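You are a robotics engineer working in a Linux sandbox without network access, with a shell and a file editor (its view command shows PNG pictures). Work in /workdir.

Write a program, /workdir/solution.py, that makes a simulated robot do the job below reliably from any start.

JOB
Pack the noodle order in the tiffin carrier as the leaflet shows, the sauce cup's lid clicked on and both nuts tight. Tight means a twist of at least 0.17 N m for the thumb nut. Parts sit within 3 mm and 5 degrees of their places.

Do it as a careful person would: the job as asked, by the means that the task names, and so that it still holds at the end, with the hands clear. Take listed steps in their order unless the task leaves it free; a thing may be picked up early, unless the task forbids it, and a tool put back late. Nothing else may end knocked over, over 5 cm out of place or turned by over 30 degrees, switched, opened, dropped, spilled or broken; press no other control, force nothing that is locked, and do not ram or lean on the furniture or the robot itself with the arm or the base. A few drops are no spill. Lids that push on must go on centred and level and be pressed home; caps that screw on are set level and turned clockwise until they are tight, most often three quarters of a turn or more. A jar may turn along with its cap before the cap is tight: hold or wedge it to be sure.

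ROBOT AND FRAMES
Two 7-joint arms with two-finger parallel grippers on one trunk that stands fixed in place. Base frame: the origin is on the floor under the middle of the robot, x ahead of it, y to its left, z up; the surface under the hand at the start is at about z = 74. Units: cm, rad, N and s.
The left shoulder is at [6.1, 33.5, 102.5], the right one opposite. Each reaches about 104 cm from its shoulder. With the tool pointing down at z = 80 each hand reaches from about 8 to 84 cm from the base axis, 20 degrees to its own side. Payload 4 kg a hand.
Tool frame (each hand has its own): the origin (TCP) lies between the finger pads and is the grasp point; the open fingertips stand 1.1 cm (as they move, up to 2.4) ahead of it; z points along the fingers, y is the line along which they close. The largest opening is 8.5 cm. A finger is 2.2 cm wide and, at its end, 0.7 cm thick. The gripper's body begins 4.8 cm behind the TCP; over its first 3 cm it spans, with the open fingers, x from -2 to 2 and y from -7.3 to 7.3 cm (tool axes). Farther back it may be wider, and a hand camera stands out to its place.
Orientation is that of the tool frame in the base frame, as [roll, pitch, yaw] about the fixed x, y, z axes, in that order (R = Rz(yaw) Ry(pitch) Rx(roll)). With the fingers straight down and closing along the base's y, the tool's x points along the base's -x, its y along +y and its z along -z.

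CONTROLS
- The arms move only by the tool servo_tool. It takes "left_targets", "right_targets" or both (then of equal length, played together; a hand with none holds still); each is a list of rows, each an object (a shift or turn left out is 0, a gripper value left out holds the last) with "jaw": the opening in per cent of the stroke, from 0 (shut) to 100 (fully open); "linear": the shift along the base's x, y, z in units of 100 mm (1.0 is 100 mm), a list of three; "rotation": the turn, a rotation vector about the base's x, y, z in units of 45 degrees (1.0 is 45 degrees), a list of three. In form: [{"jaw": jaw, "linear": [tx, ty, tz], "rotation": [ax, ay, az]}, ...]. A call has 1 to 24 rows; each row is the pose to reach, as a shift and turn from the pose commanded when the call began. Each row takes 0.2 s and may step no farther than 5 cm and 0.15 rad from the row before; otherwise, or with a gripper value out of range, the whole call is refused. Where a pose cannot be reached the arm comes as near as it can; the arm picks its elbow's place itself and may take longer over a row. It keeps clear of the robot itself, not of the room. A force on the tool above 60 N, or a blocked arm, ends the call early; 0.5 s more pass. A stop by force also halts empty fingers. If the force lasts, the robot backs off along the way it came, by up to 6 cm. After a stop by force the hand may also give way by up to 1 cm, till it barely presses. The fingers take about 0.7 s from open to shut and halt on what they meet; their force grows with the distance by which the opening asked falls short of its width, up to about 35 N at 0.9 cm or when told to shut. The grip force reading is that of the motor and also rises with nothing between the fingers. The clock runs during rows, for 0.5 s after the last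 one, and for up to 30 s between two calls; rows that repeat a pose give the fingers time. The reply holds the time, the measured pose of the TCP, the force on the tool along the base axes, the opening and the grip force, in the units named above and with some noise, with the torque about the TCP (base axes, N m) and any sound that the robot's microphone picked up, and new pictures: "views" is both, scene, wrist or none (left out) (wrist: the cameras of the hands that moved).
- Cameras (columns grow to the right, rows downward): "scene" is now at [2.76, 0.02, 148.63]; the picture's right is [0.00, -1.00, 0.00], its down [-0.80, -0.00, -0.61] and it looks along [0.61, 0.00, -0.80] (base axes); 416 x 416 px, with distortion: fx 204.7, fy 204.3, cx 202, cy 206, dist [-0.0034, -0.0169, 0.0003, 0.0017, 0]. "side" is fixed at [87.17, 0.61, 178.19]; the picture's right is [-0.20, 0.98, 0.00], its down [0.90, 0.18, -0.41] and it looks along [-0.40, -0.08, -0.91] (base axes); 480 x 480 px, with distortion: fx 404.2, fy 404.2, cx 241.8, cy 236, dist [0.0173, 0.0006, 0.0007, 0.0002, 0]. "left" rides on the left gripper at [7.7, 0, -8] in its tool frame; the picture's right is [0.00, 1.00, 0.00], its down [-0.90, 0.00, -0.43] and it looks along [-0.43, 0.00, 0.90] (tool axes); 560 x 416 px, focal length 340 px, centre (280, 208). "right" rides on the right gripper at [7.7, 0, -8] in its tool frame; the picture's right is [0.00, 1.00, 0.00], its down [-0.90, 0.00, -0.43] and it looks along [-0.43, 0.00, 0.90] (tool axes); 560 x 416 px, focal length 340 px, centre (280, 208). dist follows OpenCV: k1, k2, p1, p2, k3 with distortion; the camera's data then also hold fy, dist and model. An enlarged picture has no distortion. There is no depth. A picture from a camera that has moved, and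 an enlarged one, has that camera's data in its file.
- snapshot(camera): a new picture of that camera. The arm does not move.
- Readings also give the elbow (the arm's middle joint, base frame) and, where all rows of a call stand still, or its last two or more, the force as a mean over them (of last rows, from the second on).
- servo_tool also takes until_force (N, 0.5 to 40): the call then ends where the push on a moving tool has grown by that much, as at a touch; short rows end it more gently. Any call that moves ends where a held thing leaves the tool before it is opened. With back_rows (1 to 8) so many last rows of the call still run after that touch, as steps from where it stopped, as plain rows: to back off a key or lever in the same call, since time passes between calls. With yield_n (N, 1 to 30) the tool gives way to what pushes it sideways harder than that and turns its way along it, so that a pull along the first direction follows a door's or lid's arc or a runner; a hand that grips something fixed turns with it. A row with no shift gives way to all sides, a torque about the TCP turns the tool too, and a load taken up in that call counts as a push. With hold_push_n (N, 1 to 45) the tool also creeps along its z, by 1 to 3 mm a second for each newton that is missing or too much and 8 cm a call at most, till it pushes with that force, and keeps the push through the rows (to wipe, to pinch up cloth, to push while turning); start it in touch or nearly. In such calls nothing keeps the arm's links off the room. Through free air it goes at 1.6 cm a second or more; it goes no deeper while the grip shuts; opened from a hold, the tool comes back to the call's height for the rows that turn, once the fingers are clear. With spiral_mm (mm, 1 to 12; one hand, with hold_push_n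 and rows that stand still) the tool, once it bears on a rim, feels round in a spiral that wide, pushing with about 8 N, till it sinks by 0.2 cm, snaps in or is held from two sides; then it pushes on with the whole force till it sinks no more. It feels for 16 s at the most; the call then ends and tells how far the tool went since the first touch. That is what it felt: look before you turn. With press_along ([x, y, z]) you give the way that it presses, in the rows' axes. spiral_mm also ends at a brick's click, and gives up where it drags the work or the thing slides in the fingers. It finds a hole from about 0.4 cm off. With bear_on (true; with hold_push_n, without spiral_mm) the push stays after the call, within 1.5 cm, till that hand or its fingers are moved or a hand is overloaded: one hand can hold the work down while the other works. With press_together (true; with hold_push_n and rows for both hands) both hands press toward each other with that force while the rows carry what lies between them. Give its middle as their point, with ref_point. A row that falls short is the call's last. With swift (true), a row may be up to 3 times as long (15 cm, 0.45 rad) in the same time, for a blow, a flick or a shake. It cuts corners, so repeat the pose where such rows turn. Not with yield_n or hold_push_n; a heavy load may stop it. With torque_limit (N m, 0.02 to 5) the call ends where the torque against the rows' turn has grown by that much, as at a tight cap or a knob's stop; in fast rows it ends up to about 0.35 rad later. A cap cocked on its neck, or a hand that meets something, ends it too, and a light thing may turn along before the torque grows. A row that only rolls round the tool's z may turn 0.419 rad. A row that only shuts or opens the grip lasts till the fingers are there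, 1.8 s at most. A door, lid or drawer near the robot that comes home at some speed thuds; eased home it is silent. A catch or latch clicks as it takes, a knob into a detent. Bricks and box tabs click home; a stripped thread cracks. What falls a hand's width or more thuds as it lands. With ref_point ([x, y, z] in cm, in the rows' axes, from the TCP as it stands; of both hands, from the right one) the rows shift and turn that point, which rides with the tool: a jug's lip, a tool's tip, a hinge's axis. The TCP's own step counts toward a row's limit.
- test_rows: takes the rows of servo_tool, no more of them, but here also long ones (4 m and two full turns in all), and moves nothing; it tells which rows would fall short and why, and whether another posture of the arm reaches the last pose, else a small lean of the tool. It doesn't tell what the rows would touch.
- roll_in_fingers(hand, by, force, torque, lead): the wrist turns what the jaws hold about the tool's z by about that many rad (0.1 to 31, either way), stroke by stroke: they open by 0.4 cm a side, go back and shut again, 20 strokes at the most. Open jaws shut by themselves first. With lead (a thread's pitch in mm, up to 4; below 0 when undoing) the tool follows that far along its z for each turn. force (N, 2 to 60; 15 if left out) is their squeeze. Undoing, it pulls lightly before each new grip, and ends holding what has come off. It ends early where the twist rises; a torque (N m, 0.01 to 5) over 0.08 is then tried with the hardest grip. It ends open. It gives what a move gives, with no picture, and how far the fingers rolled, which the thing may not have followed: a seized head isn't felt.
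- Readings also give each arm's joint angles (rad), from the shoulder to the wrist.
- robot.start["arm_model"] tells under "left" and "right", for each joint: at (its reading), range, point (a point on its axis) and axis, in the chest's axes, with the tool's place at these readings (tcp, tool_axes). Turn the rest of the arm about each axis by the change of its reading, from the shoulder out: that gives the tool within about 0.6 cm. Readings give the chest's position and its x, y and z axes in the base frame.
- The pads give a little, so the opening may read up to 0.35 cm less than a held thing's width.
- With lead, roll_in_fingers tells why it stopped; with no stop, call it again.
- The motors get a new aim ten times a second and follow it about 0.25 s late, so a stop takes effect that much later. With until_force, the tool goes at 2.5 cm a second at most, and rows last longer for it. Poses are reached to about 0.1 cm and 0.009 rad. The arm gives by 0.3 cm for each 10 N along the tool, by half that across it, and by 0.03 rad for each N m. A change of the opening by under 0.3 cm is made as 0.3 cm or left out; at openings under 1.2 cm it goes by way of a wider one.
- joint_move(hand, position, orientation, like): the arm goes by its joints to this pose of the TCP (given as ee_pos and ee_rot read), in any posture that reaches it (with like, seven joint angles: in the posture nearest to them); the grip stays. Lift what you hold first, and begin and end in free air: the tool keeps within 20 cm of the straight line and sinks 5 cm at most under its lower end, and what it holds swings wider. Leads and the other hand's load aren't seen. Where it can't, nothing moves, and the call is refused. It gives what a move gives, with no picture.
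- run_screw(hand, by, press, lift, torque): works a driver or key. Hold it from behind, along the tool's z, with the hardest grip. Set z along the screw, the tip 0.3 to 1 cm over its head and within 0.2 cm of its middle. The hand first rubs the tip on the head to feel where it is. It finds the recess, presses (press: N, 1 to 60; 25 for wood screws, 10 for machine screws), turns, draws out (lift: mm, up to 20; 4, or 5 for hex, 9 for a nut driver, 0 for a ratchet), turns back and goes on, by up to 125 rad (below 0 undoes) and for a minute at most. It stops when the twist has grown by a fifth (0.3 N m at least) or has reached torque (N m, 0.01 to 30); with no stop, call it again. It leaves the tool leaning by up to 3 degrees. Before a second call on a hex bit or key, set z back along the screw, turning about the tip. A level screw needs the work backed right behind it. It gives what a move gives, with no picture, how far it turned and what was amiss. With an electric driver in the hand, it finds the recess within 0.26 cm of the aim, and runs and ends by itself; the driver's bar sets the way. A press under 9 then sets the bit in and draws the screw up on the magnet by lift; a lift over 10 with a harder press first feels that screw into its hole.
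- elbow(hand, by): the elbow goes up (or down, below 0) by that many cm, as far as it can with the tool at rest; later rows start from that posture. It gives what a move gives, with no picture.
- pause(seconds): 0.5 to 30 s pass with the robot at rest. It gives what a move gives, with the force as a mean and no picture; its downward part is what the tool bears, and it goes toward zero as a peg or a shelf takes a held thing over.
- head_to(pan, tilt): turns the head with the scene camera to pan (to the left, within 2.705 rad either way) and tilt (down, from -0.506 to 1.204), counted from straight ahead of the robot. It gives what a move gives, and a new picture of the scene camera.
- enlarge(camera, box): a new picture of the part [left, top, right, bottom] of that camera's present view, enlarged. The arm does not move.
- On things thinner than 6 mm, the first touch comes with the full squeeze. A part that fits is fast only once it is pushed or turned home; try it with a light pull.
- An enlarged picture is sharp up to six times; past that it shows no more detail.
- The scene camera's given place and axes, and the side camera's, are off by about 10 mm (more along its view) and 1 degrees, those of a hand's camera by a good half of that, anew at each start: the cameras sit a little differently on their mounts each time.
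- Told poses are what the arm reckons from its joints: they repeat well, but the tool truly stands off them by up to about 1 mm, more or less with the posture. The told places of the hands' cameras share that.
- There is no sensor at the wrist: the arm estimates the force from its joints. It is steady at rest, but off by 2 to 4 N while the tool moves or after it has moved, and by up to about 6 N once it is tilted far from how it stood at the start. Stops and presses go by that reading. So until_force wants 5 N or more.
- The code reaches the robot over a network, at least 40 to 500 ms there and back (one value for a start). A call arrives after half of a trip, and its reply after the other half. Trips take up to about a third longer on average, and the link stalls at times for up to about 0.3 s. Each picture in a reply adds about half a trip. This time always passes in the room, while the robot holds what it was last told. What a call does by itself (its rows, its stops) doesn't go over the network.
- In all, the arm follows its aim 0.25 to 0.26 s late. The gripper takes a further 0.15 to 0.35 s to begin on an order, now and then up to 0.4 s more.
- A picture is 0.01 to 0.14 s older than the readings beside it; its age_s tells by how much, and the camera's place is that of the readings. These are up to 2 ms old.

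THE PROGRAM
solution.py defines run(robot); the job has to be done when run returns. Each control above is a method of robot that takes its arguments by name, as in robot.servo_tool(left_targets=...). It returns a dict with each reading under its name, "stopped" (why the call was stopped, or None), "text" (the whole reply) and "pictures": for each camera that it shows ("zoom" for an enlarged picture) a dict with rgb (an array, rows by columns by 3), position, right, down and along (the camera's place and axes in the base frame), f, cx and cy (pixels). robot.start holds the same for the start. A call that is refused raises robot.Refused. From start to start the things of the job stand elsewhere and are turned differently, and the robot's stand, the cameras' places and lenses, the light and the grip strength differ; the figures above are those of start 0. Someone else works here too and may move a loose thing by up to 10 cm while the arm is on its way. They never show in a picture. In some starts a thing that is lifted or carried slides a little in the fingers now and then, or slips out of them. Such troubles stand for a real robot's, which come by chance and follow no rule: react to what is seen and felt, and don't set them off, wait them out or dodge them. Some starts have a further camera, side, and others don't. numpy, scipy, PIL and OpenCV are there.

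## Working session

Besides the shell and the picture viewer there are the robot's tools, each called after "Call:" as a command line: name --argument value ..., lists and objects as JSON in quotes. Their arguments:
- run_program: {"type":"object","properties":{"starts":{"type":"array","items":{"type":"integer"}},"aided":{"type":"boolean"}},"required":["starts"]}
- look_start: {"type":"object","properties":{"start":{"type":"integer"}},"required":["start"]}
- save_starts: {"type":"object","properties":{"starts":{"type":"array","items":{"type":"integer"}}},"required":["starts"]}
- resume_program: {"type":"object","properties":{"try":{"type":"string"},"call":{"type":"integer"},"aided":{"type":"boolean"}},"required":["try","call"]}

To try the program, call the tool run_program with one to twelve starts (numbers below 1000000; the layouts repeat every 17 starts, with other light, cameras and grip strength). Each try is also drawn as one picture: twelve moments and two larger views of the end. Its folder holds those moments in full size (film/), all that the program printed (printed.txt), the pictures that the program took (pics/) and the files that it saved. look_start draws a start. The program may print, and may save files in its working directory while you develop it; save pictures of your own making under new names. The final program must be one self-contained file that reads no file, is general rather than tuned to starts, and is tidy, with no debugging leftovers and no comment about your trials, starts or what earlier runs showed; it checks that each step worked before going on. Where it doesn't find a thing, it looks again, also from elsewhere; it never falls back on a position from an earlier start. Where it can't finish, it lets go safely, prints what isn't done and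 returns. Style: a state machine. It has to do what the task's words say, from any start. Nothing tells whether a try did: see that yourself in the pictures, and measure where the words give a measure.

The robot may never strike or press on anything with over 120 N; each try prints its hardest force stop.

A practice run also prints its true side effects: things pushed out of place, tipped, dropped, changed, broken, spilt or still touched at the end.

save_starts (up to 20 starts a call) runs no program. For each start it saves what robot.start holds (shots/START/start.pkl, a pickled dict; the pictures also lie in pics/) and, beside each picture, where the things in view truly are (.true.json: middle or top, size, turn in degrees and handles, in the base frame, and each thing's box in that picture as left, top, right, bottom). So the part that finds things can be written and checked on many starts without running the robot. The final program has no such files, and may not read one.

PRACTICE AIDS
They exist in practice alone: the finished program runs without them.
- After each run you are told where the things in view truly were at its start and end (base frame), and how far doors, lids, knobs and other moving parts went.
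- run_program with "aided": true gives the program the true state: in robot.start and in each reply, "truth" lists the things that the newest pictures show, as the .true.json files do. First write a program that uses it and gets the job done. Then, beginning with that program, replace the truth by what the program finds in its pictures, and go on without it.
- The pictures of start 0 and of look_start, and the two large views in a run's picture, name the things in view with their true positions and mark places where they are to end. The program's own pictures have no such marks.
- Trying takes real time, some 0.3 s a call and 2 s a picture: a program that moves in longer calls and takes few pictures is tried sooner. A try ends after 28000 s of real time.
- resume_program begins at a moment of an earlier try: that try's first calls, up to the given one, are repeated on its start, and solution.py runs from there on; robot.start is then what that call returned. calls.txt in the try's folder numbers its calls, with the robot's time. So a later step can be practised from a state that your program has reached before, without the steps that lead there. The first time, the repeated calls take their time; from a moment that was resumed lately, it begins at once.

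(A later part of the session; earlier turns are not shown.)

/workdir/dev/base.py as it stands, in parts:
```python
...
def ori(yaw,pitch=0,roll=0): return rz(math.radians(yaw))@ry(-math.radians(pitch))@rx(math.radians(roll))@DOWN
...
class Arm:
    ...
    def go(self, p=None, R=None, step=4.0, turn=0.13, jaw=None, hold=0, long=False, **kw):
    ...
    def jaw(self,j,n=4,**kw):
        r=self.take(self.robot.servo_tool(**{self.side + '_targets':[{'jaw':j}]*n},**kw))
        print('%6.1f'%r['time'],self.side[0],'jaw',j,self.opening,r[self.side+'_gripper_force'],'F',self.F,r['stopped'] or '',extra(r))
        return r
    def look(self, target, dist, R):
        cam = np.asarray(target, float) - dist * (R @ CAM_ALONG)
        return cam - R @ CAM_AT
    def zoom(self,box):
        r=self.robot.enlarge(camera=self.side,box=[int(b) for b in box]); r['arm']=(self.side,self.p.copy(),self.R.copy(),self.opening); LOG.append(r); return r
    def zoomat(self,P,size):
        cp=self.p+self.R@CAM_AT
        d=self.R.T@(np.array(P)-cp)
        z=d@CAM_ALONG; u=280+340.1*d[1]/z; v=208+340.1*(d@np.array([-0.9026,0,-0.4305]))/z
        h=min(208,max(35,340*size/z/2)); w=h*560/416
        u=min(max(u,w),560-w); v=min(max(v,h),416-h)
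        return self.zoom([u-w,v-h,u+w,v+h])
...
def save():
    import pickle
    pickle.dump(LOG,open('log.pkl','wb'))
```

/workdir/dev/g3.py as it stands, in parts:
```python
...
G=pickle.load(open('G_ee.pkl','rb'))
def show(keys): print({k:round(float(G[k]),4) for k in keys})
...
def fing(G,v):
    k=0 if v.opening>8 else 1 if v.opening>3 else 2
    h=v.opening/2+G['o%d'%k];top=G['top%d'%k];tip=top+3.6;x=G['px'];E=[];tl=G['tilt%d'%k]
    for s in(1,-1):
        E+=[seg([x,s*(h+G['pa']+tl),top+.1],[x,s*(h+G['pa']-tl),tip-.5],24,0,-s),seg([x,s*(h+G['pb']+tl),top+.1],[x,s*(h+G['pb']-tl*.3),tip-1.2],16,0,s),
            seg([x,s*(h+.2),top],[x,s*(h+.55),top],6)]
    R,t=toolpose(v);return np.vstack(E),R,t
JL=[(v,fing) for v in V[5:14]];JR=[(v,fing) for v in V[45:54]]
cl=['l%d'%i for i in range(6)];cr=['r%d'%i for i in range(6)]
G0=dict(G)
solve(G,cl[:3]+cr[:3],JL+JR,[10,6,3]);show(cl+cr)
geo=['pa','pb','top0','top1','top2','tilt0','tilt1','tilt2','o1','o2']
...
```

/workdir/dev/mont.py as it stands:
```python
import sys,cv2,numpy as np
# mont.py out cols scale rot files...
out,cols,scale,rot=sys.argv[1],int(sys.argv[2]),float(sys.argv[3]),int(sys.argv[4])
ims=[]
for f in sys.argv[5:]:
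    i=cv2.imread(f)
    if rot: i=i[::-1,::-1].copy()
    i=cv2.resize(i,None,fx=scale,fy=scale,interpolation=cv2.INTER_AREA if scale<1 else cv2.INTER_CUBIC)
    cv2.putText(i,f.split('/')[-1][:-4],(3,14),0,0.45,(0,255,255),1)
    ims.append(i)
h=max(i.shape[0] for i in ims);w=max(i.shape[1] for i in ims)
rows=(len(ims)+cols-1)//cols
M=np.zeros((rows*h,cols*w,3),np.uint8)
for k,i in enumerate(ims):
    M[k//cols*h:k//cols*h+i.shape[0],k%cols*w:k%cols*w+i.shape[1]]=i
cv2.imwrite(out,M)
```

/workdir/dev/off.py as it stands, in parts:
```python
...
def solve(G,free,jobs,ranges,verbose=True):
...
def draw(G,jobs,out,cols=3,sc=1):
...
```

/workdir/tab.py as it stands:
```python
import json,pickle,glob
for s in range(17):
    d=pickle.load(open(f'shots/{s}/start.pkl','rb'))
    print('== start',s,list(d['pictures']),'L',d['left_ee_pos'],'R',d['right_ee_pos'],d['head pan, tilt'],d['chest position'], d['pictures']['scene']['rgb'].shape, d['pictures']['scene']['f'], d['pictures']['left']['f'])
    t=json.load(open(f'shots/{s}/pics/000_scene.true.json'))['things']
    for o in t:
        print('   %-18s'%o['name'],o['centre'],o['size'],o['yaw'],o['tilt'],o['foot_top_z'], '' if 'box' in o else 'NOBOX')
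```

View /workdir/pics/m.png

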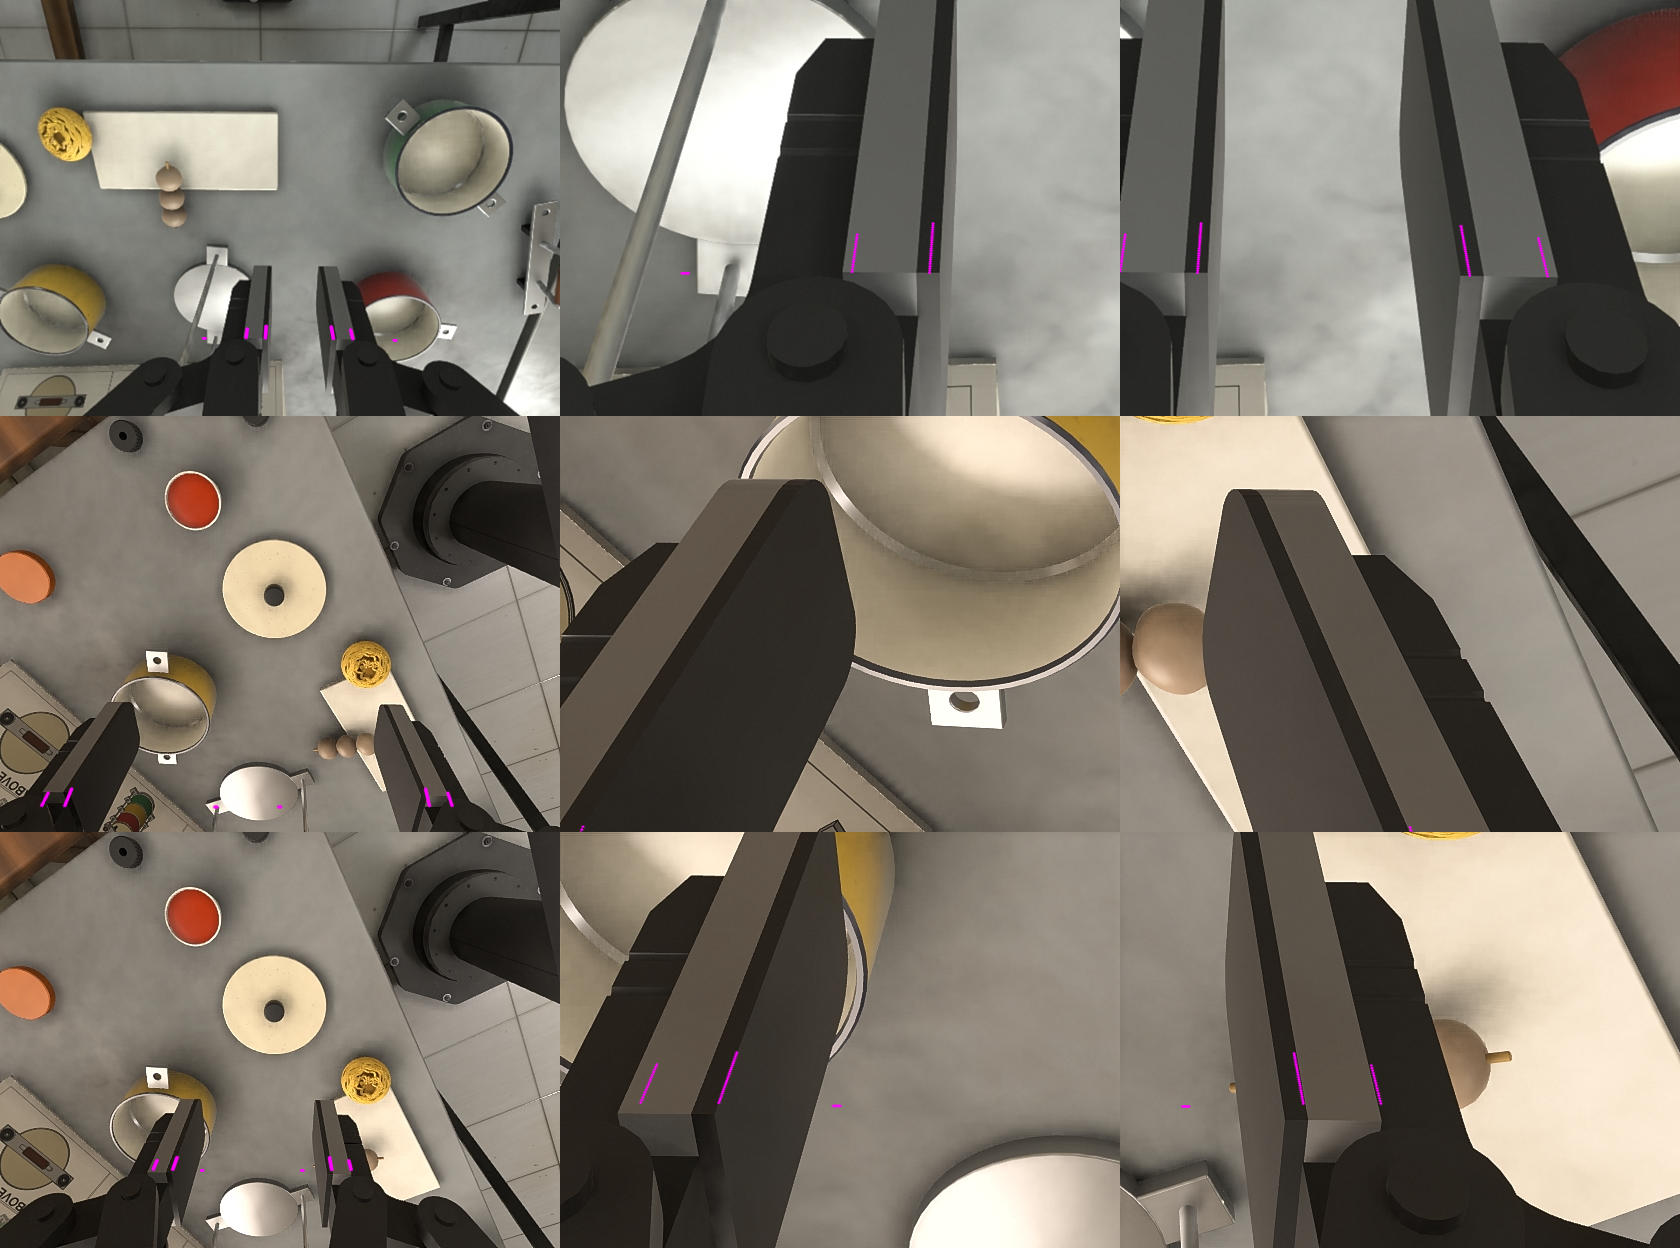

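```bash
cd /workdir/dev; python3 - <<'E'
s=open('g3.py').read()
s=s.replace("24,0,-s)","24,0,s)").replace("16,0,s)","16,0,-s)")
s=s[:s.index("solve(G,cl[:3]+cr[:3],JL")]+'''
solve(G,cl[:1]+cr[:1],JL+JR,[10,6,3],False)
geo=['pa','pb','top0','top1','top2','tilt0','tilt1','tilt2','o1','o2']
solve(G,cl[:3]+cr[:3],JL+JR,[6,4,3],False);show(cl+cr)
solve(G,cl[:3]+cr[:3]+['pb','top1','top2'],JL+JR,[4,3,2]);show(cl+cr+geo)
solve(G,cl[:3]+cr[:3]+['pb','top1','top2','tilt0','tilt1','tilt2','o1','o2'],JL+JR,[3,2]);show(cl+cr+geo)
solve(G,cl+cr,JL+JR,[3,2,1.5]);show(cl+cr+geo)
print({k:round(float(G[k]-G0[k]),4) for k in cl+cr})
draw(G,JL+JR,'../pics/m.png',3)
'''
open('g3.py','w').write(s)
E
python3 g3.py; python3 -c "
import cv2;i=cv2.imread('../pics/m.png');cv2.imwrite('../pics/m.png',i[416*2:416*5])"
```

```text
{'l0': -0.4847, 'l1': -0.4212, 'l2': -0.2691, 'l3': -0.004, 'l4': 0.0067, 'l5': 0.0078, 'r0': 0.7682, 'r1': -0.3675, 'r2': -0.6498, 'r3': -0.0006, 'r4': -0.0038, 'r5': 0.0063}
4 1077 med 0.344
3 852 med 0.289
2 849 med 0.287
{'l0': -0.4869, 'l1': -0.4712, 'l2': -0.1721, 'l3': -0.004, 'l4': 0.0067, 'l5': 0.0078, 'r0': 0.7686, 'r1': 0.2122, 'r2': -1.8783, 'r3': -0.0006, 'r4': -0.0038, 'r5': 0.0063, 'pa': 0.13, 'pb': 0.6387, 'top0': -2.5, 'top1': -1.3792, 'top2': -1.1608, 'tilt0': 0.0, 'tilt1': 0.0, 'tilt2': 0.0, 'o1': 0.0, 'o2': 0.0}
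3 889 med 0.24
2 885 med 0.193
{'l0': -0.4897, 'l1': -0.4716, 'l2': -0.1729, 'l3': -0.004, 'l4': 0.0067, 'l5': 0.0078, 'r0': 0.7521, 'r1': 24.3344, 'r2': -52.6174, 'r3': -0.0006, 'r4': -0.0038, 'r5': 0.0063, 'pa': 0.13, 'pb': 0.6324, 'top0': -2.5, 'top1': -1.379, 'top2': -1.1605, 'tilt0': 0.0032, 'tilt1': 0.0002, 'tilt2': 0.0002, 'o1': 0.0058, 'o2': 0.0107}
3 579 med 0.155
2 579 med 0.161
1.5 579 med 0.147
{'l0': -0.5025, 'l1': -0.4868, 'l2': -0.1672, 'l3': -0.0023, 'l4': 0.0061, 'l5': 0.0093, 'r0': 0.7521, 'r1': 24.3344, 'r2': -52.6174, 'r3': -0.0006, 'r4': -0.0038, 'r5': 0.0063, 'pa': 0.13, 'pb': 0.6324, 'top0': -2.5, 'top1': -1.379, 'top2': -1.1605, 'tilt0': 0.0032, 'tilt1': 0.0002, 'tilt2': 0.0002, 'o1': 0.0058, 'o2': 0.0107}
{'l0': -0.01, 'l1': -0.038, 'l2': 0.1453, 'l3': 0.0017, 'l4': -0.0006, 'l5': 0.0016, 'r0': 0.0171, 'r1': 24.7541, 'r2': -51.8653, 'r3': 0.0, 'r4': 0.0, 'r5': 0.0}
```

```bash
cd /workdir; cat dev/base.py > solution.py; cat >> solution.py <<'E'
def run(robot):
    T={t['name']:t for t in robot.start['truth']}
    for side,name,z in (('left','green tin',79),('right','tiffin lid',75)):
        A=Arm(robot,side);V=dict(views='wrist',hold=2)
        c=np.array(T[name]['centre']);c[2]=z
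        A.go([A.p[0],A.p[1],102])
        A.go([c[0],c[1]+(8 if side=='left' else -12),102],ori(40))
        for yaw,pitch,roll,zz in ((60,0,0,96),(150,0,0,94),(240,0,0,96),(240,20,0,95),(120,10,15,97),(60,0,-15,94)):
            R=ori(yaw,pitch,roll); d=(zz+8-z)/0.9
            A.go(A.look(c,d,R),R,**V); A.zoomat(c,16)
        A.go([48,30 if side=='left' else -30,100],ori(90),**V)
        A.zoom([20,245,240,408]);A.zoom([320,245,540,408])
        A.jaw(0,6,views='wrist');A.zoom([190,230,370,364])
        A.jaw(100,6)
        A.go([40,45 if side=='left' else -45,104])
    save()
E
```

```text
(no output)
```

Call:
run_program --starts '[1,4,10,11]' --aided true

```text
start 1: the program crashed; ended at 38 s after 29 calls; force stops 0; side effects: none; picture: runs/009_start1/film.png
truly, at the start (base frame, cm): tiffin frame middle [61.9, -5.2, 83.6], turned -93.0 degrees; green tin middle [43.9, 29.0, 76.6], turned -113.0 degrees; yellow tin middle [60.0, -25.6, 76.6], turned -78.0 degrees; red tin middle [62.5, 15.4, 76.6], turned -64.0 degrees; meatball skewer middle [37.1, 12.1, 75.3], turned -79.0 degrees; noodle nest middle [51.1, -5.8, 75.9], turned -116.0 degrees; chilli sauce cup middle [52.0, -41.4, 75.4], turned -110.0 degrees; tiffin lid middle [44.4, -24.6, 75.2], turned 158.0 degrees; carrying handle middle [65.4, 33.6, 77.5], turned 31.0 degrees; cup lid middle [75.4, -33.5, 74.5], turned 173.0 degrees; thumb nut middle [76.4, -41.6, 74.7], turned 109.0 degrees; thumb nut middle [67.8, -37.7, 74.7], turned -28.0 degrees; serving board middle [45.8, 0.5, 74.4], turned -94.0 degrees
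truly, at the end (base frame, cm): tiffin frame middle [61.9, -5.2, 83.6], turned -93.0 degrees; green tin middle [43.9, 29.0, 76.6], turned -113.0 degrees; yellow tin middle [60.0, -25.6, 76.6], turned -78.0 degrees; red tin middle [62.5, 15.4, 76.6], turned -64.0 degrees; meatball skewer middle [37.1, 12.1, 75.3], turned -79.0 degrees; noodle nest middle [51.1, -5.8, 75.9], turned -116.0 degrees; chilli sauce cup middle [52.0, -41.4, 75.4], turned -110.0 degrees; tiffin lid middle [44.4, -24.6, 75.2], turned 158.0 degrees; carrying handle middle [65.4, 33.6, 77.5], turned 31.0 degrees; cup lid middle [75.4, -33.5, 74.5], turned 173.0 degrees; thumb nut middle [76.4, -41.6, 74.7], turned 109.0 degrees; thumb nut middle [67.8, -37.7, 74.7], turned -28.0 degrees; serving board middle [45.8, 0.5, 74.4], turned -94.0 degrees; noodle tray middle [57.0, 66.5, 74.9], turned -90.0 degrees
 ] err [ 0.06  0.03 -0.01] 0.007 q [-0.13  0.56  0.22  1.55 -0.36  1.32 -0.57] el [ 28.4   36.59 137.92] F [ 1.89 -0.88 -2.22] op 8.51  
  18.5 l [51.81 24.68 95.42] err [0.01 0.01 0.05] 0.005 q [ 0.02  0.69 -0.26  1.23  0.11  1.54  0.75] el [ 32.81  32.9  134.9 ] F [ 1.99 -0.67 -1.13] op 8.51  
  21.7 l [38.82 28.05 93.55] err [-0.05 -0.04 -0.  ] 0.006 q [-0.65  0.1  -0.73  2.23 -0.09  0.6   2.09] el [  8.69  36.01 144.4 ] F [ 1.85 -0.28 -1.72] op 8.51  
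  23.8 l [47.99 30.   99.95] err [-0.01  0.   -0.05] 0.001 q [-0.29  0.36 -0.49  1.62  0.18  1.21  1.33] el [ 19.61  37.7  141.99] F [-0.09 -1.62 -1.01] op 8.51  
  26.8 l jaw 0 0.0 17.7 F [-0.2  -1.66 -1.21]  
  29.7 l jaw 100 8.51 0.1 F [-0.21 -1.66 -1.2 ]  
  31.2 l [ 39.96  45.01 104.03] err [-0.04  0.01  0.03] 0.004 q [-0.68  0.16 -0.4   1.72  0.06  1.27  1.85] el [ 10.7   37.59 144.01] F [ 0.9 -0.8 -1.9] op 8.51  
  32.0 r [ 46.35 -28.52 102.03] err [-0.02 -0.03  0.03] 0.002 q [-0.72  0.65 -1.43  1.61  0.65  1.46  2.38] el [ 24.09 -50.49 136.21] F [ 1.2 -1.6 -0.7] op 8.51  
  33.8 r [ 44.43 -36.61 101.95] err [ 0.03 -0.01 -0.05] 0.005 q [-0.96  0.88 -1.77  1.68  0.86  1.65  3.02] el [ 23.41 -60.   129.7 ] F [ 1.5  0.4 -0.5] op 8.51  
  35.3 r [ 41.24 -29.92  96.14] err [-0.07  0.02  0.06] 0.003 q [-0.8   0.99 -1.81  1.89  0.95  1.59  3.02] el [ 29.4  -58.91 126.1 ] F [ 1.32 -0.25  0.23] op 8.51  
  36.9 r [ 42.74 -29.28  95.66] err [-6.18 -2.07  1.58] 1.255 q [-0.58  1.36 -2.15  1.87  1.17  2.05  3.06] el [ 39.5  -56.69 111.71] F [ 1.7 -1.8  0.5] op 8.51  right hand out of reach, approached as far as the arm can: row 4 (row 4: joint 6, 7 at its end (1 is at the shoulder); short by 0.9 cm and 0.157 rad)
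Traceback (most recent call last):
  File "solution.py", line 82, in run
    A.go(A.look(c,d,R),R,**V); A.zoomat(c,16)
    ~~~~^^^^^^^^^^^^^^^^^^^^^
  File "solution.py", line 47, in go
    r=self.take(self.robot.servo_tool(**{self.side + '_targets': rows}, **k2))
                ~~~~~~~~~~~~~~~~~~~~~^^^^^^^^^^^^^^^^^^^^^^^^^^^^^^^^^^^^^^^^
Refused: row 1 steps farther than a row can; nothing moved

start 4: the program crashed; ended at 41 s after 29 calls; force stops 0; side effects: none; picture: runs/009_start4/film.png
truly, at the start (base frame, cm): tiffin frame middle [63.4, -0.4, 83.6], turned 91.0 degrees; green tin middle [47.3, 26.3, 76.6], turned -72.0 degrees; yellow tin middle [63.4, -21.3, 76.6], turned -93.0 degrees; red tin middle [64.9, 18.9, 76.6], turned -98.0 degrees; meatball skewer middle [47.4, 6.9, 75.8], turned 28.0 degrees; noodle nest middle [45.8, -8.0, 76.2], turned -110.0 degrees; chilli sauce cup middle [42.6, -37.0, 75.4], turned -125.0 degrees; tiffin lid middle [45.0, -24.7, 75.2], turned -148.0 degrees; carrying handle middle [66.6, 36.5, 77.5], turned -4.0 degrees; cup lid middle [73.1, -41.8, 74.5], turned -176.0 degrees; thumb nut middle [58.3, -37.2, 74.7], turned -157.0 degrees; thumb nut middle [69.4, -35.4, 74.7], turned -136.0 degrees; serving board middle [41.9, -2.0, 74.4], turned -86.0 degrees; leaflet middle [83.0, -6.2, 87.3], turned -89.0 degrees
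truly, at the end (base frame, cm): tiffin frame middle [63.4, -0.4, 83.6], turned 91.0 degrees; green tin middle [47.3, 26.3, 76.6], turned -72.0 degrees; yellow tin middle [63.4, -21.3, 76.6], turned -93.0 degrees; red tin middle [64.9, 18.9, 76.6], turned -98.0 degrees; meatball skewer middle [47.4, 6.9, 75.8], turned 28.0 degrees; noodle nest middle [45.8, -8.0, 76.2], turned -110.0 degrees; chilli sauce cup middle [42.6, -37.0, 75.4], turned -125.0 degrees; tiffin lid middle [45.0, -24.7, 75.2], turned -148.0 degrees; carrying handle middle [66.6, 36.5, 77.5], turned -4.0 degrees; cup lid middle [73.1, -41.8, 74.5], turned -176.0 degrees; thumb nut middle [58.3, -37.2, 74.7], turned -157.0 degrees; thumb nut middle [69.4, -35.4, 74.7], turned -136.0 degrees; serving board middle [41.9, -2.0, 74.4], turned -86.0 degrees; noodle tray middle [57.0, 66.5, 74.9], turned -90.0 degrees
 err [-0.02  0.03 -0.01] 0.003 q [-0.07  0.62  0.22  1.45 -0.38  1.36 -0.65] el [ 30.49  35.19 136.6 ] F [-1.25  0.18  1.16] op 8.53  
  19.1 l [55.26 21.93 95.33] err [ 0.06 -0.04 -0.04] 0.002 q [ 0.09  0.79 -0.23  1.04  0.1   1.63  0.73] el [ 35.71  30.89 132.21] F [ 0.1  -0.08  1.45] op 8.53  
  22.5 l [42.26 25.38 93.62] err [-0.01 -0.01  0.07] 0.004 q [-0.42  0.18 -0.61  2.13  0.03  0.61  1.9 ] el [ 12.4   36.6  143.89] F [ 0.89  0.52 -1.08] op 8.53  
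  24.9 l [ 47.93  30.02 100.01] err [-0.07  0.02  0.01] 0.004 q [-0.24  0.35 -0.43  1.63  0.15  1.2   1.36] el [ 19.39  36.98 142.18] F [ 0.21 -0.23  0.14] op 8.53  
  28.3 l jaw 0 0.0 16.1 F [ 0.68 -0.42 -0.59]  
  31.5 l jaw 100 8.53 0.0 F [ 0.65 -0.4  -0.63]  
  33.3 l [ 40.    44.98 103.94] err [ 0.   -0.02 -0.06] 0.002 q [-0.62  0.16 -0.32  1.72  0.05  1.27  1.86] el [ 10.92  37.19 144.12] F [-0.3 -0.1 -1.2] op 8.53  
  34.4 r [ 45.19 -30.17 102.  ] err [0.02 0.03 0.  ] 0.002 q [-0.79  0.6  -1.41  1.65  0.6   1.41  2.46] el [ 21.5  -50.32 137.6 ] F [ 0.5 -0.7  0.2] op 8.53  
  36.2 r [ 45.05 -36.79 101.98] err [ 0.05 -0.09 -0.02] 0.005 q [-0.95  0.88 -1.76  1.66  0.87  1.65  3.03] el [ 23.69 -59.8  129.7 ] F [ 0.9  0.1 -0.8] op 8.53  
  37.9 r [ 41.86 -29.97  96.11] err [-0.05  0.07  0.03] 0.006 q [-0.79  1.02 -1.82  1.87  0.97  1.62  3.01] el [ 30.09 -58.99 125.1 ] F [-0.37  0.03 -0.45] op 8.53  
  39.5 r [ 43.26 -29.42  95.64] err [-6.26 -2.11  1.56] 1.272 q [-0.58  1.36 -2.15  1.84  1.17  2.05  3.06] el [ 39.5  -56.81 111.61] F [-1.1 -0.6 -0.7] op 8.53  right hand out of reach, approached as far as the arm can: row 3 (row 3: joint 6, 7 at its end (1 is at the shoulder); short by 0.4 cm and 0.07 rad)
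Traceback (most recent call last):
  File "solution.py", line 82, in run
    A.go(A.look(c,d,R),R,**V); A.zoomat(c,16)
    ~~~~^^^^^^^^^^^^^^^^^^^^^
  File "solution.py", line 47, in go
    r=self.take(self.robot.servo_tool(**{self.side + '_targets': rows}, **k2))
                ~~~~~~~~~~~~~~~~~~~~~^^^^^^^^^^^^^^^^^^^^^^^^^^^^^^^^^^^^^^^^
Refused: row 1 steps farther than a row can; nothing moved

start 10: the program crashed; ended at 38 s after 29 calls; force stops 0; side effects: none; picture: runs/009_start10/film.png
truly, at the start (base frame, cm): tiffin frame middle [68.0, -3.7, 83.6], turned -106.0 degrees; green tin middle [49.9, 19.3, 76.6], turned -89.0 degrees; yellow tin middle [67.3, -24.4, 76.6], turned -87.0 degrees; red tin middle [68.7, 17.4, 76.6], turned -103.0 degrees; meatball skewer middle [44.4, 4.3, 76.1], turned 41.0 degrees; noodle nest middle [48.4, -10.4, 76.2], turned 81.0 degrees; chilli sauce cup middle [45.3, -42.8, 75.4], turned -47.0 degrees; tiffin lid middle [52.4, -22.1, 75.2], turned -79.0 degrees; carrying handle middle [53.6, 32.7, 77.5], turned 18.0 degrees; cup lid middle [63.6, -41.6, 74.5], turned 50.0 degrees; thumb nut middle [83.1, -39.4, 74.7], turned -165.0 degrees; thumb nut middle [56.6, -31.7, 74.7], turned 168.0 degrees; serving board middle [47.9, -1.5, 74.4], turned -90.0 degrees
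truly, at the end (base frame, cm): tiffin frame middle [68.0, -3.7, 83.6], turned -106.0 degrees; green tin middle [49.9, 19.3, 76.6], turned -89.0 degrees; yellow tin middle [67.3, -24.4, 76.6], turned -87.0 degrees; red tin middle [68.7, 17.4, 76.6], turned -103.0 degrees; meatball skewer middle [44.4, 4.3, 76.1], turned 41.0 degrees; noodle nest middle [48.4, -10.4, 76.2], turned 81.0 degrees; chilli sauce cup middle [45.3, -42.8, 75.4], turned -47.0 degrees; tiffin lid middle [52.4, -22.1, 75.2], turned -79.0 degrees; carrying handle middle [53.6, 32.7, 77.5], turned 18.0 degrees; cup lid middle [63.6, -41.6, 74.5], turned 50.0 degrees; thumb nut middle [83.1, -39.4, 74.7], turned -165.0 degrees; thumb nut middle [56.6, -31.7, 74.7], turned 168.0 degrees; serving board middle [47.9, -1.5, 74.4], turned -90.0 degrees; noodle tray middle [62.0, 66.5, 74.9], turned -90.0 degrees
4.43 27.15 92.84] err [0.01 0.01 0.03] 0.009 q [ 0.36  0.74  0.78  1.4  -0.72  1.51 -0.55] el [ 33.32  23.49 133.1 ] F [-0.5   0.18  1.6 ] op 8.53  
  18.7 l [57.78 14.95 95.31] err [-0.02 -0.02 -0.06] 0.006 q [ 0.42  0.91  0.36  0.8  -0.32  1.78  0.87] el [ 36.69  19.98 128.19] F [-0.54  0.27  1.64] op 8.53  
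  21.9 l [44.82 18.44 93.58] err [-0.05  0.05  0.03] 0.003 q [ 0.4   0.22  0.1   2.04 -0.13  0.63  1.88] el [ 14.79  29.8  143.5 ] F [-0.37  0.27 -0.28] op 8.53  
  24.1 l [48.   29.92 99.98] err [ 0.   -0.08 -0.02] 0.008 q [ 0.31  0.31  0.32  1.65 -0.11  1.19  1.61] el [ 18.6   29.61 142.5 ] F [0.14 0.12 1.94] op 8.53  
  27.0 l jaw 0 0.0 28.8 F [ 0.27 -0.3   2.11]  
  30.1 l jaw 100 8.53 0.1 F [ 0.27 -0.27  2.1 ]  
  31.8 l [ 40.07  45.05 104.03] err [0.07 0.05 0.03] 0.003 q [ 0.02  0.14  0.43  1.74 -0.07  1.27  2.  ] el [ 12.19  33.49 144.1 ] F [0.2 0.4 1.4] op 8.53  
  32.6 r [ 46.33 -28.41 102.03] err [0.02 0.06 0.03] 0.002 q [-0.72  0.66 -1.44  1.61  0.66  1.46  2.37] el [ 24.3  -50.59 136.1 ] F [ 0.6 -1.2  1.6] op 8.53  
  34.5 r [ 52.45 -34.11 101.92] err [ 0.05 -0.01 -0.08] 0.003 q [-0.72  0.95 -1.66  1.42  0.96  1.72  3.06] el [ 30.6  -56.31 127.49] F [ 0.   0.7 -0.4] op 8.53  
  36.1 r [ 49.22 -27.53  96.15] err [-0.09 -0.09  0.07] 0.004 q [-0.61  1.13 -1.8   1.64  1.11  1.74  3.06] el [ 36.31 -55.59 121.1 ] F [-0.06  0.03  1.14] op 8.53  
  37.4 r [ 49.83 -27.18  95.96] err [-7.09 -2.47  1.88] 1.440 q [-0.49  1.36 -2.08  1.63  1.3   2.05  3.06] el [ 41.52 -53.5  111.91] F [0.2 1.  1.2] op 8.53  right hand out of reach, approached as far as the arm can: row 2 (row 2: joint 6, 7 at its end (1 is at the shoulder); short by 0.6 cm and 0.105 rad)
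Traceback (most recent call last):
  File "solution.py", line 82, in run
    A.go(A.look(c,d,R),R,**V); A.zoomat(c,16)
    ~~~~^^^^^^^^^^^^^^^^^^^^^
  File "solution.py", line 47, in go
    r=self.take(self.robot.servo_tool(**{self.side + '_targets': rows}, **k2))
                ~~~~~~~~~~~~~~~~~~~~~^^^^^^^^^^^^^^^^^^^^^^^^^^^^^^^^^^^^^^^^
Refused: row 1 steps farther than a row can; nothing moved

start 11: the program crashed; ended at 42 s after 29 calls; force stops 0; side effects: none; picture: runs/009_start11/film.png
truly, at the start (base frame, cm): tiffin frame middle [59.6, -2.5, 83.6], turned 25.0 degrees; green tin middle [48.6, 21.4, 76.6], turned 149.0 degrees; yellow tin middle [60.4, -24.4, 76.6], turned -102.0 degrees; red tin middle [74.2, 28.1, 76.6], turned 17.0 degrees; meatball skewer middle [44.7, -10.1, 76.1], turned 97.0 degrees; noodle nest middle [36.9, -12.3, 76.0], turned -16.0 degrees; chilli sauce cup middle [43.0, -40.7, 75.4], turned 111.0 degrees; tiffin lid middle [44.5, -26.1, 75.2], turned 9.0 degrees; carrying handle middle [53.9, 41.9, 77.5], turned 141.0 degrees; cup lid middle [57.2, -39.3, 74.5], turned -146.0 degrees; thumb nut middle [50.1, -40.5, 74.7], turned 64.0 degrees; thumb nut middle [77.0, -28.2, 74.7], turned 173.0 degrees; serving board middle [42.3, -3.1, 74.4], turned -90.0 degrees; leaflet middle [85.9, -3.5, 87.3], turned -87.0 degrees
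truly, at the end (base frame, cm): tiffin frame middle [59.6, -2.5, 83.6], turned 25.0 degrees; green tin middle [48.6, 21.4, 76.6], turned 149.0 degrees; yellow tin middle [60.4, -24.4, 76.6], turned -102.0 degrees; red tin middle [74.2, 28.1, 76.6], turned 17.0 degrees; meatball skewer middle [44.7, -10.1, 76.1], turned 97.0 degrees; noodle nest middle [36.9, -12.3, 76.0], turned -16.0 degrees; chilli sauce cup middle [43.0, -40.7, 75.4], turned 111.0 degrees; tiffin lid middle [44.5, -26.1, 75.2], turned 9.0 degrees; carrying handle middle [53.9, 41.9, 77.5], turned 141.0 degrees; cup lid middle [57.2, -39.3, 74.5], turned -146.0 degrees; thumb nut middle [50.1, -40.5, 74.7], turned 64.0 degrees; thumb nut middle [77.0, -28.2, 74.7], turned 173.0 degrees; serving board middle [42.3, -3.1, 74.4], turned -90.0 degrees; noodle tray middle [57.0, 66.5, 74.9], turned -90.0 degrees; handle board middle [28.7, -69.3, 81.3], turned -90.0 degrees
2.86] err [0.02 0.02 0.05] 0.004 q [ 0.01  0.63  0.2   1.43 -0.4   1.34 -0.74] el [ 30.89  33.32 136.41] F [ 0.2  -1.04 -1.12] op 8.53  
  19.4 l [56.47 17.05 95.29] err [-0.03 -0.02 -0.08] 0.008 q [ 0.18  0.85 -0.23  0.92  0.09  1.69  0.67] el [ 37.2   27.92 130.31] F [-0.32  1.49 -1.32] op 8.53  
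  22.8 l [43.57 20.51 93.54] err [-0.    0.02 -0.01] 0.005 q [-0.23  0.24 -0.59  2.07  0.15  0.62  1.66] el [ 15.18  35.8  143.41] F [-1.34 -1.81  1.19] op 8.53  
  25.1 l [ 47.99  29.97 100.05] err [-0.01 -0.03  0.05] 0.003 q [-0.23  0.35 -0.41  1.62  0.14  1.21  1.36] el [ 19.5  36.8 142.2] F [-0.03  1.19  0.46] op 8.53  
  28.5 l jaw 0 0.0 34.3 F [-0.37  0.62  0.14]  
  31.6 l jaw 100 8.53 0.1 F [-0.39  0.6   0.16]  
  34.0 l [ 40.11  44.89 103.94] err [ 0.11 -0.11 -0.06] 0.000 q [-0.6   0.16 -0.3   1.71  0.05  1.28  1.85] el [ 11.09  37.2  144.  ] F [-0.7  0.3  0.4] op 8.53  
  34.9 r [ 52.1  -34.89 102.02] err [-0.02  0.    0.02] 0.000 q [-0.72  0.69 -1.25  1.43  0.65  1.48  2.62] el [ 25.1  -50.91 135.4 ] F [ 0.3 -0.3  2.2] op 8.53  
  36.9 r [ 44.53 -38.09 102.01] err [0.03 0.01 0.01] 0.002 q [-0.99  0.88 -1.76  1.67  0.86  1.66  3.06] el [ 22.59 -60.39 129.69] F [ 1.9 -0.6  0.5] op 8.53  
  38.6 r [ 41.35 -31.46  96.09] err [-0.06 -0.02  0.01] 0.005 q [-0.84  1.   -1.81  1.89  0.95  1.59  3.06] el [ 28.29 -60.1  125.81] F [ 1.   -1.16 -0.77] op 8.53  
  40.2 r [ 42.66 -30.89  95.66] err [-6.36 -2.18  1.58] 1.293 q [-0.62  1.37 -2.16  1.87  1.16  2.05  3.06] el [ 38.49 -58.19 111.5 ] F [-0.4 -1.1 -0.5] op 8.53  right hand out of reach, approached as far as the arm can: row 3 (row 3: joint 6, 7 at its end (1 is at the shoulder); short by 0.5 cm and 0.087 rad)
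Traceback (most recent call last):
  File "solution.py", line 82, in run
    A.go(A.look(c,d,R),R,**V); A.zoomat(c,16)
    ~~~~^^^^^^^^^^^^^^^^^^^^^
  File "solution.py", line 47, in go
    r=self.take(self.robot.servo_tool(**{self.side + '_targets': rows}, **k2))
                ~~~~~~~~~~~~~~~~~~~~~^^^^^^^^^^^^^^^^^^^^^^^^^^^^^^^^^^^^^^^^
Refused: row 1 steps farther than a row can; nothing moved
```

```bash
ls /workdir/runs
```

```text
002_start1
003_start0
004_start0
005_start0
006_start0
007_start0
008_start0
009_start1
009_start10
009_start11
009_start4
```

```bash
cd /workdir
mv tab.py dev/; mkdir -p dev/src; cat > dev/src/10_math.py <<'E'
import itertools
import math

import cv2
import numpy as np
from scipy.spatial.transform import Rotation

# ---------------------------------------------------------------- poses

UP = np.array([0.0, 0.0, 1.0])
DOWN = np.diag([-1.0, 1.0, -1.0])      # tool axes with the fingers down, at yaw 0
TURN = 2 * math.pi
rad = math.radians


def vec(*values):
    return np.array(values, float)


def norm(v):
    return float(np.linalg.norm(v))


def unit(v):
    return v / np.maximum(np.linalg.norm(v, axis=-1, keepdims=True), 1e-9)


def wrap(angle, period=TURN):
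    return (angle + period / 2) % period - period / 2


def heading(angle):
    return vec(math.cos(angle), math.sin(angle), 0)


def bearing(v):
    return math.atan2(v[1], v[0])


def turned(rotvec):
    return cv2.Rodrigues(np.array(rotvec, float))[0]


def rotvec_of(R):
    return Rotation.from_matrix(R).as_rotvec()


def rz(angle):
    return turned([0, 0, angle])


def lean_between(a, b):
    """The shortest turn, as a rotation vector, that takes direction a to b."""
    axis = np.cross(a, b)
    return unit(axis) * math.atan2(norm(axis), float(a @ b))


class Pose:
    """A rigid placement: origin p and axes R (columns)."""

    def __init__(self, p, R=None):
        self.p = np.array(p, float)
        self.R = np.eye(3) if R is None else R

    def __matmul__(self, other):
        return Pose(self.p + self.R @ other.p, self.R @ other.R)

    def __call__(self, points):
        return np.asarray(points, float) @ self.R.T + self.p

    def inv(self):
        return Pose(-self.R.T @ self.p, self.R.T)

    def moved(self, shift):
        return Pose(self.p + shift, self.R)

    def up(self, height):
        return self.moved(height * UP)

    def at_height(self, z):
        return self.up(z - self.p[2])

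    @property
    def yaw(self):
        return bearing(self.R[:, 0])

    @property
    def tilt(self):
        return math.acos(min(1.0, max(-1.0, self.R[2, 2])))

    def __repr__(self):  #D
        return '<%.2f %.2f %.2f yaw %.1f tilt %.1f>' % (*self.p, math.degrees(self.yaw), math.degrees(self.tilt))  #D


def upright(p, yaw=0.0):
    return Pose(p, rz(yaw))


def tool_pose(p, yaw, lean=(0, 0, 0)):
    return Pose(p, turned(lean) @ rz(yaw) @ DOWN)


def yaw_and_lean(pose):
    """Splits a tool pose into a turn about the vertical and a lean off it."""
    lean = lean_between(-UP, pose.R[:, 2])
    return bearing((turned(-lean) @ pose.R @ DOWN)[:, 0]), lean


class Setback(Exception):
    """A step did not go as planned and has to be begun anew."""


class GiveUp(Exception):
    """The job cannot be finished."""

E
cat > dev/src/05_debug.py <<'E'
import pickle, time as _time  #D
import numpy as _np  #D
_np.set_printoptions(precision=2, suppress=True, linewidth=170)  #D
_LOG = open('log.txt', 'w')  #D
_NOW = [0.0, 0]  #D
_PICS = []  #D
_TRUTH = {}  #D
def dbg(*a):  #D
    print('%4d %6.1f' % (_NOW[1], _NOW[0]), *a, file=_LOG); _LOG.flush()  #D
def _note(name, r):  #D
    _NOW[1] += 1  #D
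    _NOW[0] = r.get('time', _NOW[0])  #D
    if r.get('truth'): _TRUTH['now'] = r['truth']  #D
    return ' | '.join(l for l in r['text'].split('\n') if not (l.startswith(('time:', 'left_', 'right_', 'chest', 'head pan')) or 'joints allow' in l))  #D
def _keep(view, tag=''):  #D
    with open('views.pkl', 'ab') as f:  #D
        import cv2  #D
        pickle.dump(dict(call=_NOW[1], tag=tag, png=cv2.imencode('.png', view.rgb)[1], C=view.C, A=view.A, f=view.f, c=view.c, side=view.side, opening=view.opening,  #D
                         tool=None if view.tool is None else (view.tool.p, view.tool.R), truth=_TRUTH.get('now')), f)  #D
E
cat > dev/src/20_arm.py <<'E'

# ---------------------------------------------------------------- the arms

WRIST = 30.95            # from the wrist's centre to the TCP
UPPER_ARM, FOREARM = 42.08, 31.43
STROKE = 8.52
CAMERA = Pose([7.69, 0, -8.0], np.array([[0, -0.9027, -0.4302], [1, 0, 0], [0, -0.4302, 0.9027]]))
PICTURE = (560, 416)
FOCAL = 340.1


def tips_ahead(opening):
    """How far the fingertips stand ahead of the TCP."""
    return float(np.interp(opening, [0, 1.7, 4.3, 6.5, STROKE], [2.44, 2.44, 2.22, 1.78, 1.1]))


class Arm:
    """One arm with its gripper and hand camera."""

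    def __init__(self, robot, side):
        self.robot, self.side = robot, side
        self.sign = 1 if side == 'left' else -1
        self.shoulder = vec(*robot.start['chest position']) + vec(*robot.start['arm_model'][side]['point'][1])
        self.camera = CAMERA
        self.read(robot.start)

    def read(self, reply):
        def get(name):
            return reply[self.side + '_' + name]
        self.reply = reply
        self.pose = Pose(get('ee_pos'), Rotation.from_euler('xyz', get('ee_rot')).as_matrix())
        self.force = vec(*reply.get(self.side + '_mean force', get('wrist_force')))
        self.torque = vec(*get('torque'))
        self.opening = get('opening')
        self.joints = get('joint angles')
        self.elbow = vec(*get('elbow'))
        return reply

    def call(self, control, **arguments):
        try:
            reply = getattr(self.robot, control)(**arguments)
        except self.robot.Refused as refusal:
            dbg('REFUSED', control, refusal)  #D
            raise Setback('%s was refused: %s' % (control, refusal))
        _x = _note(control, reply)  #D
        self.read(reply)
        _y, _l = yaw_and_lean(self.pose)  #D
        dbg(self.side[0], control[:5], self.pose.p, 'yaw %.1f' % math.degrees(_y), 'lean', np.degrees(_l[:2]), 'F', self.force, 'Tz %.2f' % self.torque[2], 'op', self.opening, 'q467 %.2f %.2f %.2f sw %.0f' % (self.joints[3], self.joints[5], self.joints[6], math.degrees(self.swivel())), reply['stopped'] or '', _x)  #D
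        return reply

    # ---- what the arm can reach

    def wrist_of(self, pose):
        return pose.p - WRIST * pose.R[:, 2] - self.shoulder

    def wound_yaw(self, pose):
        """The tool's yaw, counted in the one turn that the last joint covers."""
        azimuth = bearing(self.wrist_of(pose))
        return azimuth + (yaw_and_lean(pose)[0] - azimuth) % TURN

    def margin(self, pose):
        """Room left at this pose before a joint's end, in cm of reach (10 degrees count as 2 cm)."""
        wrist = self.wrist_of(pose)
        distance = norm(wrist)
        spare = 72.9 - distance
        if spare < 0 or distance < 30:
            return min(spare, distance - 30)
        bend = math.acos((distance ** 2 + FOREARM ** 2 - UPPER_ARM ** 2) / (2 * distance * FOREARM))
        elevation = math.asin(wrist[2] / distance) - bend
        forearm = heading(bearing(wrist)) * math.cos(elevation) + UP * math.sin(elevation)
        pitch_room = 2.0 - math.acos(float(forearm @ pose.R[:, 2]))
        roll_room = math.pi - 0.25 - abs(self.wound_yaw(pose) - bearing(wrist) - math.pi)
        return min(spare, 11.5 * pitch_room, 11.5 * roll_room)

    def swivel(self):
        """How far the elbow has swung aside from straight up."""
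        axis = unit(self.wrist_of(self.pose))
        elbow = self.elbow - self.shoulder
        top = unit(UP - axis * axis[2])
        return math.atan2(elbow @ np.cross(axis, top), elbow @ top)

    def raise_elbow(self):
        axis = unit(self.wrist_of(self.pose))
        elbow = self.elbow - self.shoulder
        radius = norm(elbow - axis * (elbow @ axis))
        sunk = radius * (1 - math.cos(self.swivel()))
        if sunk > 1.5:
            self.call('elbow', hand=self.side, by=sunk)

    # ---- moves

    def yaw_now(self):
        guess = bearing(self.wrist_of(self.pose)) + math.pi - self.sign * self.joints[6]
        return guess + wrap(yaw_and_lean(self.pose)[0] - guess)

    def play(self, poses, jaw=None, **options):
        """One call that runs through these poses."""
        rows = [{'linear': list((q.p - self.pose.p) / 10),
                 'rotation': list(rotvec_of(q.R @ self.pose.R.T) / (math.pi / 4))} for q in poses]
        if jaw is not None:
            rows[0]['jaw'] = min(100.0, max(0.0, 100 * jaw / STROKE))
        return self.call('servo_tool', **{self.side + '_targets': rows}, **options)

    def path(self, goals, step, turn, wind):
        """Rows along straight lines through the goals."""
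        rows, p = [], self.pose.p
        yaw, lean = self.yaw_now(), yaw_and_lean(self.pose)[1]
        for goal in goals:
            goal_yaw, goal_lean = yaw_and_lean(goal)
            goal_yaw = yaw + wrap(goal_yaw - yaw)
            if wind and norm(goal.R - (rows[-1] if rows else self.pose).R) > 0.05:
                goal_yaw = self.wound_yaw(goal)
            angle = math.hypot(goal_yaw - yaw, norm(goal_lean - lean)) * 1.04
            count = max(1, math.ceil(max(norm(goal.p - p) / step, angle / turn)))
            for share in np.arange(1, count + 1) / count:
                rows.append(tool_pose(p + share * (goal.p - p), yaw + share * (goal_yaw - yaw),
                                      lean + share * (goal_lean - lean)))
            p, yaw, lean = goal.p, goal_yaw, goal_lean
        return rows

    def move(self, *goals, step=4.0, turn=0.135, jaw=None, rest=0, wind=True):
        """Goes through free air; a stop or a shortfall is a setback."""
        rows = self.path(goals, step, turn, wind)
        rows += rows[-1:] * rest
        while rows:
            size = math.ceil(len(rows) / math.ceil(len(rows) / 24))
            part, rows = rows[:size], rows[size:]
            reply = self.play(part, jaw)
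            jaw = None
            if reply['stopped']:
                raise Setback('the %s arm was stopped: %s' % (self.side, reply['stopped']))
            if norm(self.pose.p - part[-1].p) > 0.8 or norm(rotvec_of(self.pose.R @ part[-1].R.T)) > 0.05:
                raise Setback('the %s arm fell short' % self.side)

    def settle(self, goal, point=(0, 0, 0), within=0.03, angle=0.003):
        """Trims the pose until the given point of the tool stands where it should."""
        for _ in range(4):
            dbg('   settle', self.pose(point) - goal(point), rotvec_of(self.pose.R @ goal.R.T) * 1000)  #D
            if norm(self.pose(point) - goal(point)) < within and norm(rotvec_of(self.pose.R @ goal.R.T)) < angle:
                return
            self.move(goal, step=1.0, rest=1, wind=False)

    def grip(self, opening, rest=3):
        self.play([self.pose] * rest, opening)
        return self.opening

    def still(self):
        """The force on the tool at rest."""
        self.call('pause', seconds=0.5)
        return self.force.copy()

    # ---- pictures

    def view_of(self, picture):
        view = View(picture, self.pose @ self.camera)
        view.tool, view.opening, view.side = self.pose, self.opening, self.side
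        _keep(view)  #D
        return view

    def snapshot(self):
        reply = self.robot.snapshot(camera=self.side)
        _note('snapshot', reply)  #D
        return self.view_of(reply['pictures'][self.side])

    def pixels(self, points):
        q = (self.pose @ self.camera).inv()(points)
        return vec(*PICTURE) / 2 + FOCAL * q[..., :2] / np.maximum(q[..., 2:], 0.1)

    def enlarge(self, centre, width):
        width = min(max(width, PICTURE[0] / 6), PICTURE[0])
        half = vec(*PICTURE) * width / PICTURE[0] / 2
        centre = np.clip(centre, half, vec(*PICTURE) - half)
        reply = self.robot.enlarge(camera=self.side, box=[int(round(v)) for v in (*(centre - half), *(centre + half))])
        _note('enlarge', reply)  #D
        return self.view_of(reply['pictures']['zoom'])

    def zoom(self, points, border=8):
        """An enlarged picture that just holds these points."""
        pixels = np.clip(self.pixels(points), 0, PICTURE)
        low, high = pixels.min(0) - border, pixels.max(0) + border
        return self.enlarge((low + high) / 2, max((high - low) * vec(1, PICTURE[0] / PICTURE[1])))

E
cat > dev/src/30_view.py <<'E'

# ---------------------------------------------------------------- pictures

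class View:
    """A picture with its pinhole camera."""

    def __init__(self, picture, camera=None):
        self.rgb = np.ascontiguousarray(picture['rgb'])
        self.f, self.c = picture['f'], vec(picture['cx'], picture['cy']) - 0.5
        if camera is None:
            camera = Pose(picture['position'], np.array([picture['right'], picture['down'], picture['along']]).T)
        self.C, self.A = camera.p, camera.R
        self.tool = self.opening = self.side = None
        self.log = cv2.GaussianBlur(np.log(self.rgb.astype(np.float32) + 25), (0, 0), 0.7)

    def project(self, points):
        q = (points - self.C) @ self.A
        return self.c + self.f * q[..., :2] / np.maximum(q[..., 2:], 0.1)

E
cat > dev/build.py <<'E'
import sys,glob,re
# build.py [final] [test.py]
final='final' in sys.argv
extra=[a for a in sys.argv[1:] if a.endswith('.py')]
s=''.join(open(f).read() for f in sorted(glob.glob('/workdir/dev/src/*.py'))+extra)
if final:
    s='\n'.join(l for l in s.split('\n') if not l.rstrip().endswith('#D'))
    s=re.sub(r'\n{4,}','\n\n\n',s).strip('\n')+'\n'
open('/workdir/solution.py','w').write(s)
compile(s,'solution.py','exec')
E
cat > dev/t_cal.py <<'E'
def aim(c,d,R): return Pose(c-d*(R@CAMERA.R[:,2])-R@CAMERA.p,R)
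def ori(yaw,pitch=0,roll=0): return rz(rad(yaw))@turned([0,-rad(pitch),0])@turned([rad(roll),0,0])@DOWN
def run(robot):
    T={t['name']:t for t in robot.start['truth']}
    arms={}
    for side,name,z in (('left','green tin',79),('right','tiffin lid',75)):
        A=arms[side]=Arm(robot,side)
        c=np.array(T[name]['centre']);c[2]=z
        A.move(Pose([c[0],c[1]+A.sign*8,102],ori(270 if A.yaw_now()>math.pi else 90)));A.raise_elbow()
        for yaw,pitch,roll,zz in ((70,0,0,96),(150,0,0,94),(240,0,0,96),(240,20,0,95),(120,10,15,97),(70,0,-15,94)):
            R=ori(yaw,pitch,roll); d=(zz+8-z)/0.9
            A.move(aim(c,d,R),rest=2); A.zoom([c+8*heading(a) for a in range(7)],0)
        g=Pose([48,30*A.sign,100],ori(90))
        A.move(g,rest=1);A.settle(g,within=0.01,angle=0.001)
        A.snapshot()
        A.enlarge(vec(130,326),220);A.enlarge(vec(430,326),220)
        A.grip(0,6);A.enlarge(vec(280,297),180)
        A.grip(8.6,6)
        A.move(Pose([40,45*A.sign,104],ori(90)))
    if abs(T['green tin']['centre'][0]-43.9)<0.01:
        L,R=arms['left'],arms['right']
        R.move(Pose([42,-26,110],ori(90,64.5)))
        for yaw,j in ((180,8.6),(180,5.5),(180,2.6),(180,0),(90,2.6),(270,2.6)):
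            L.move(Pose([42,12,103],ori(yaw)),jaw=j,rest=5);dbg('LEFT',L.pose.p,L.pose.R.round(4).tolist(),L.opening)
            R.read(L.reply);R.zoom([L.pose.p+vec(0,0,-4),L.pose.p+vec(0,0,24)],0)
E
python3 dev/build.py dev/t_cal.py
```

```text
(no output)
```

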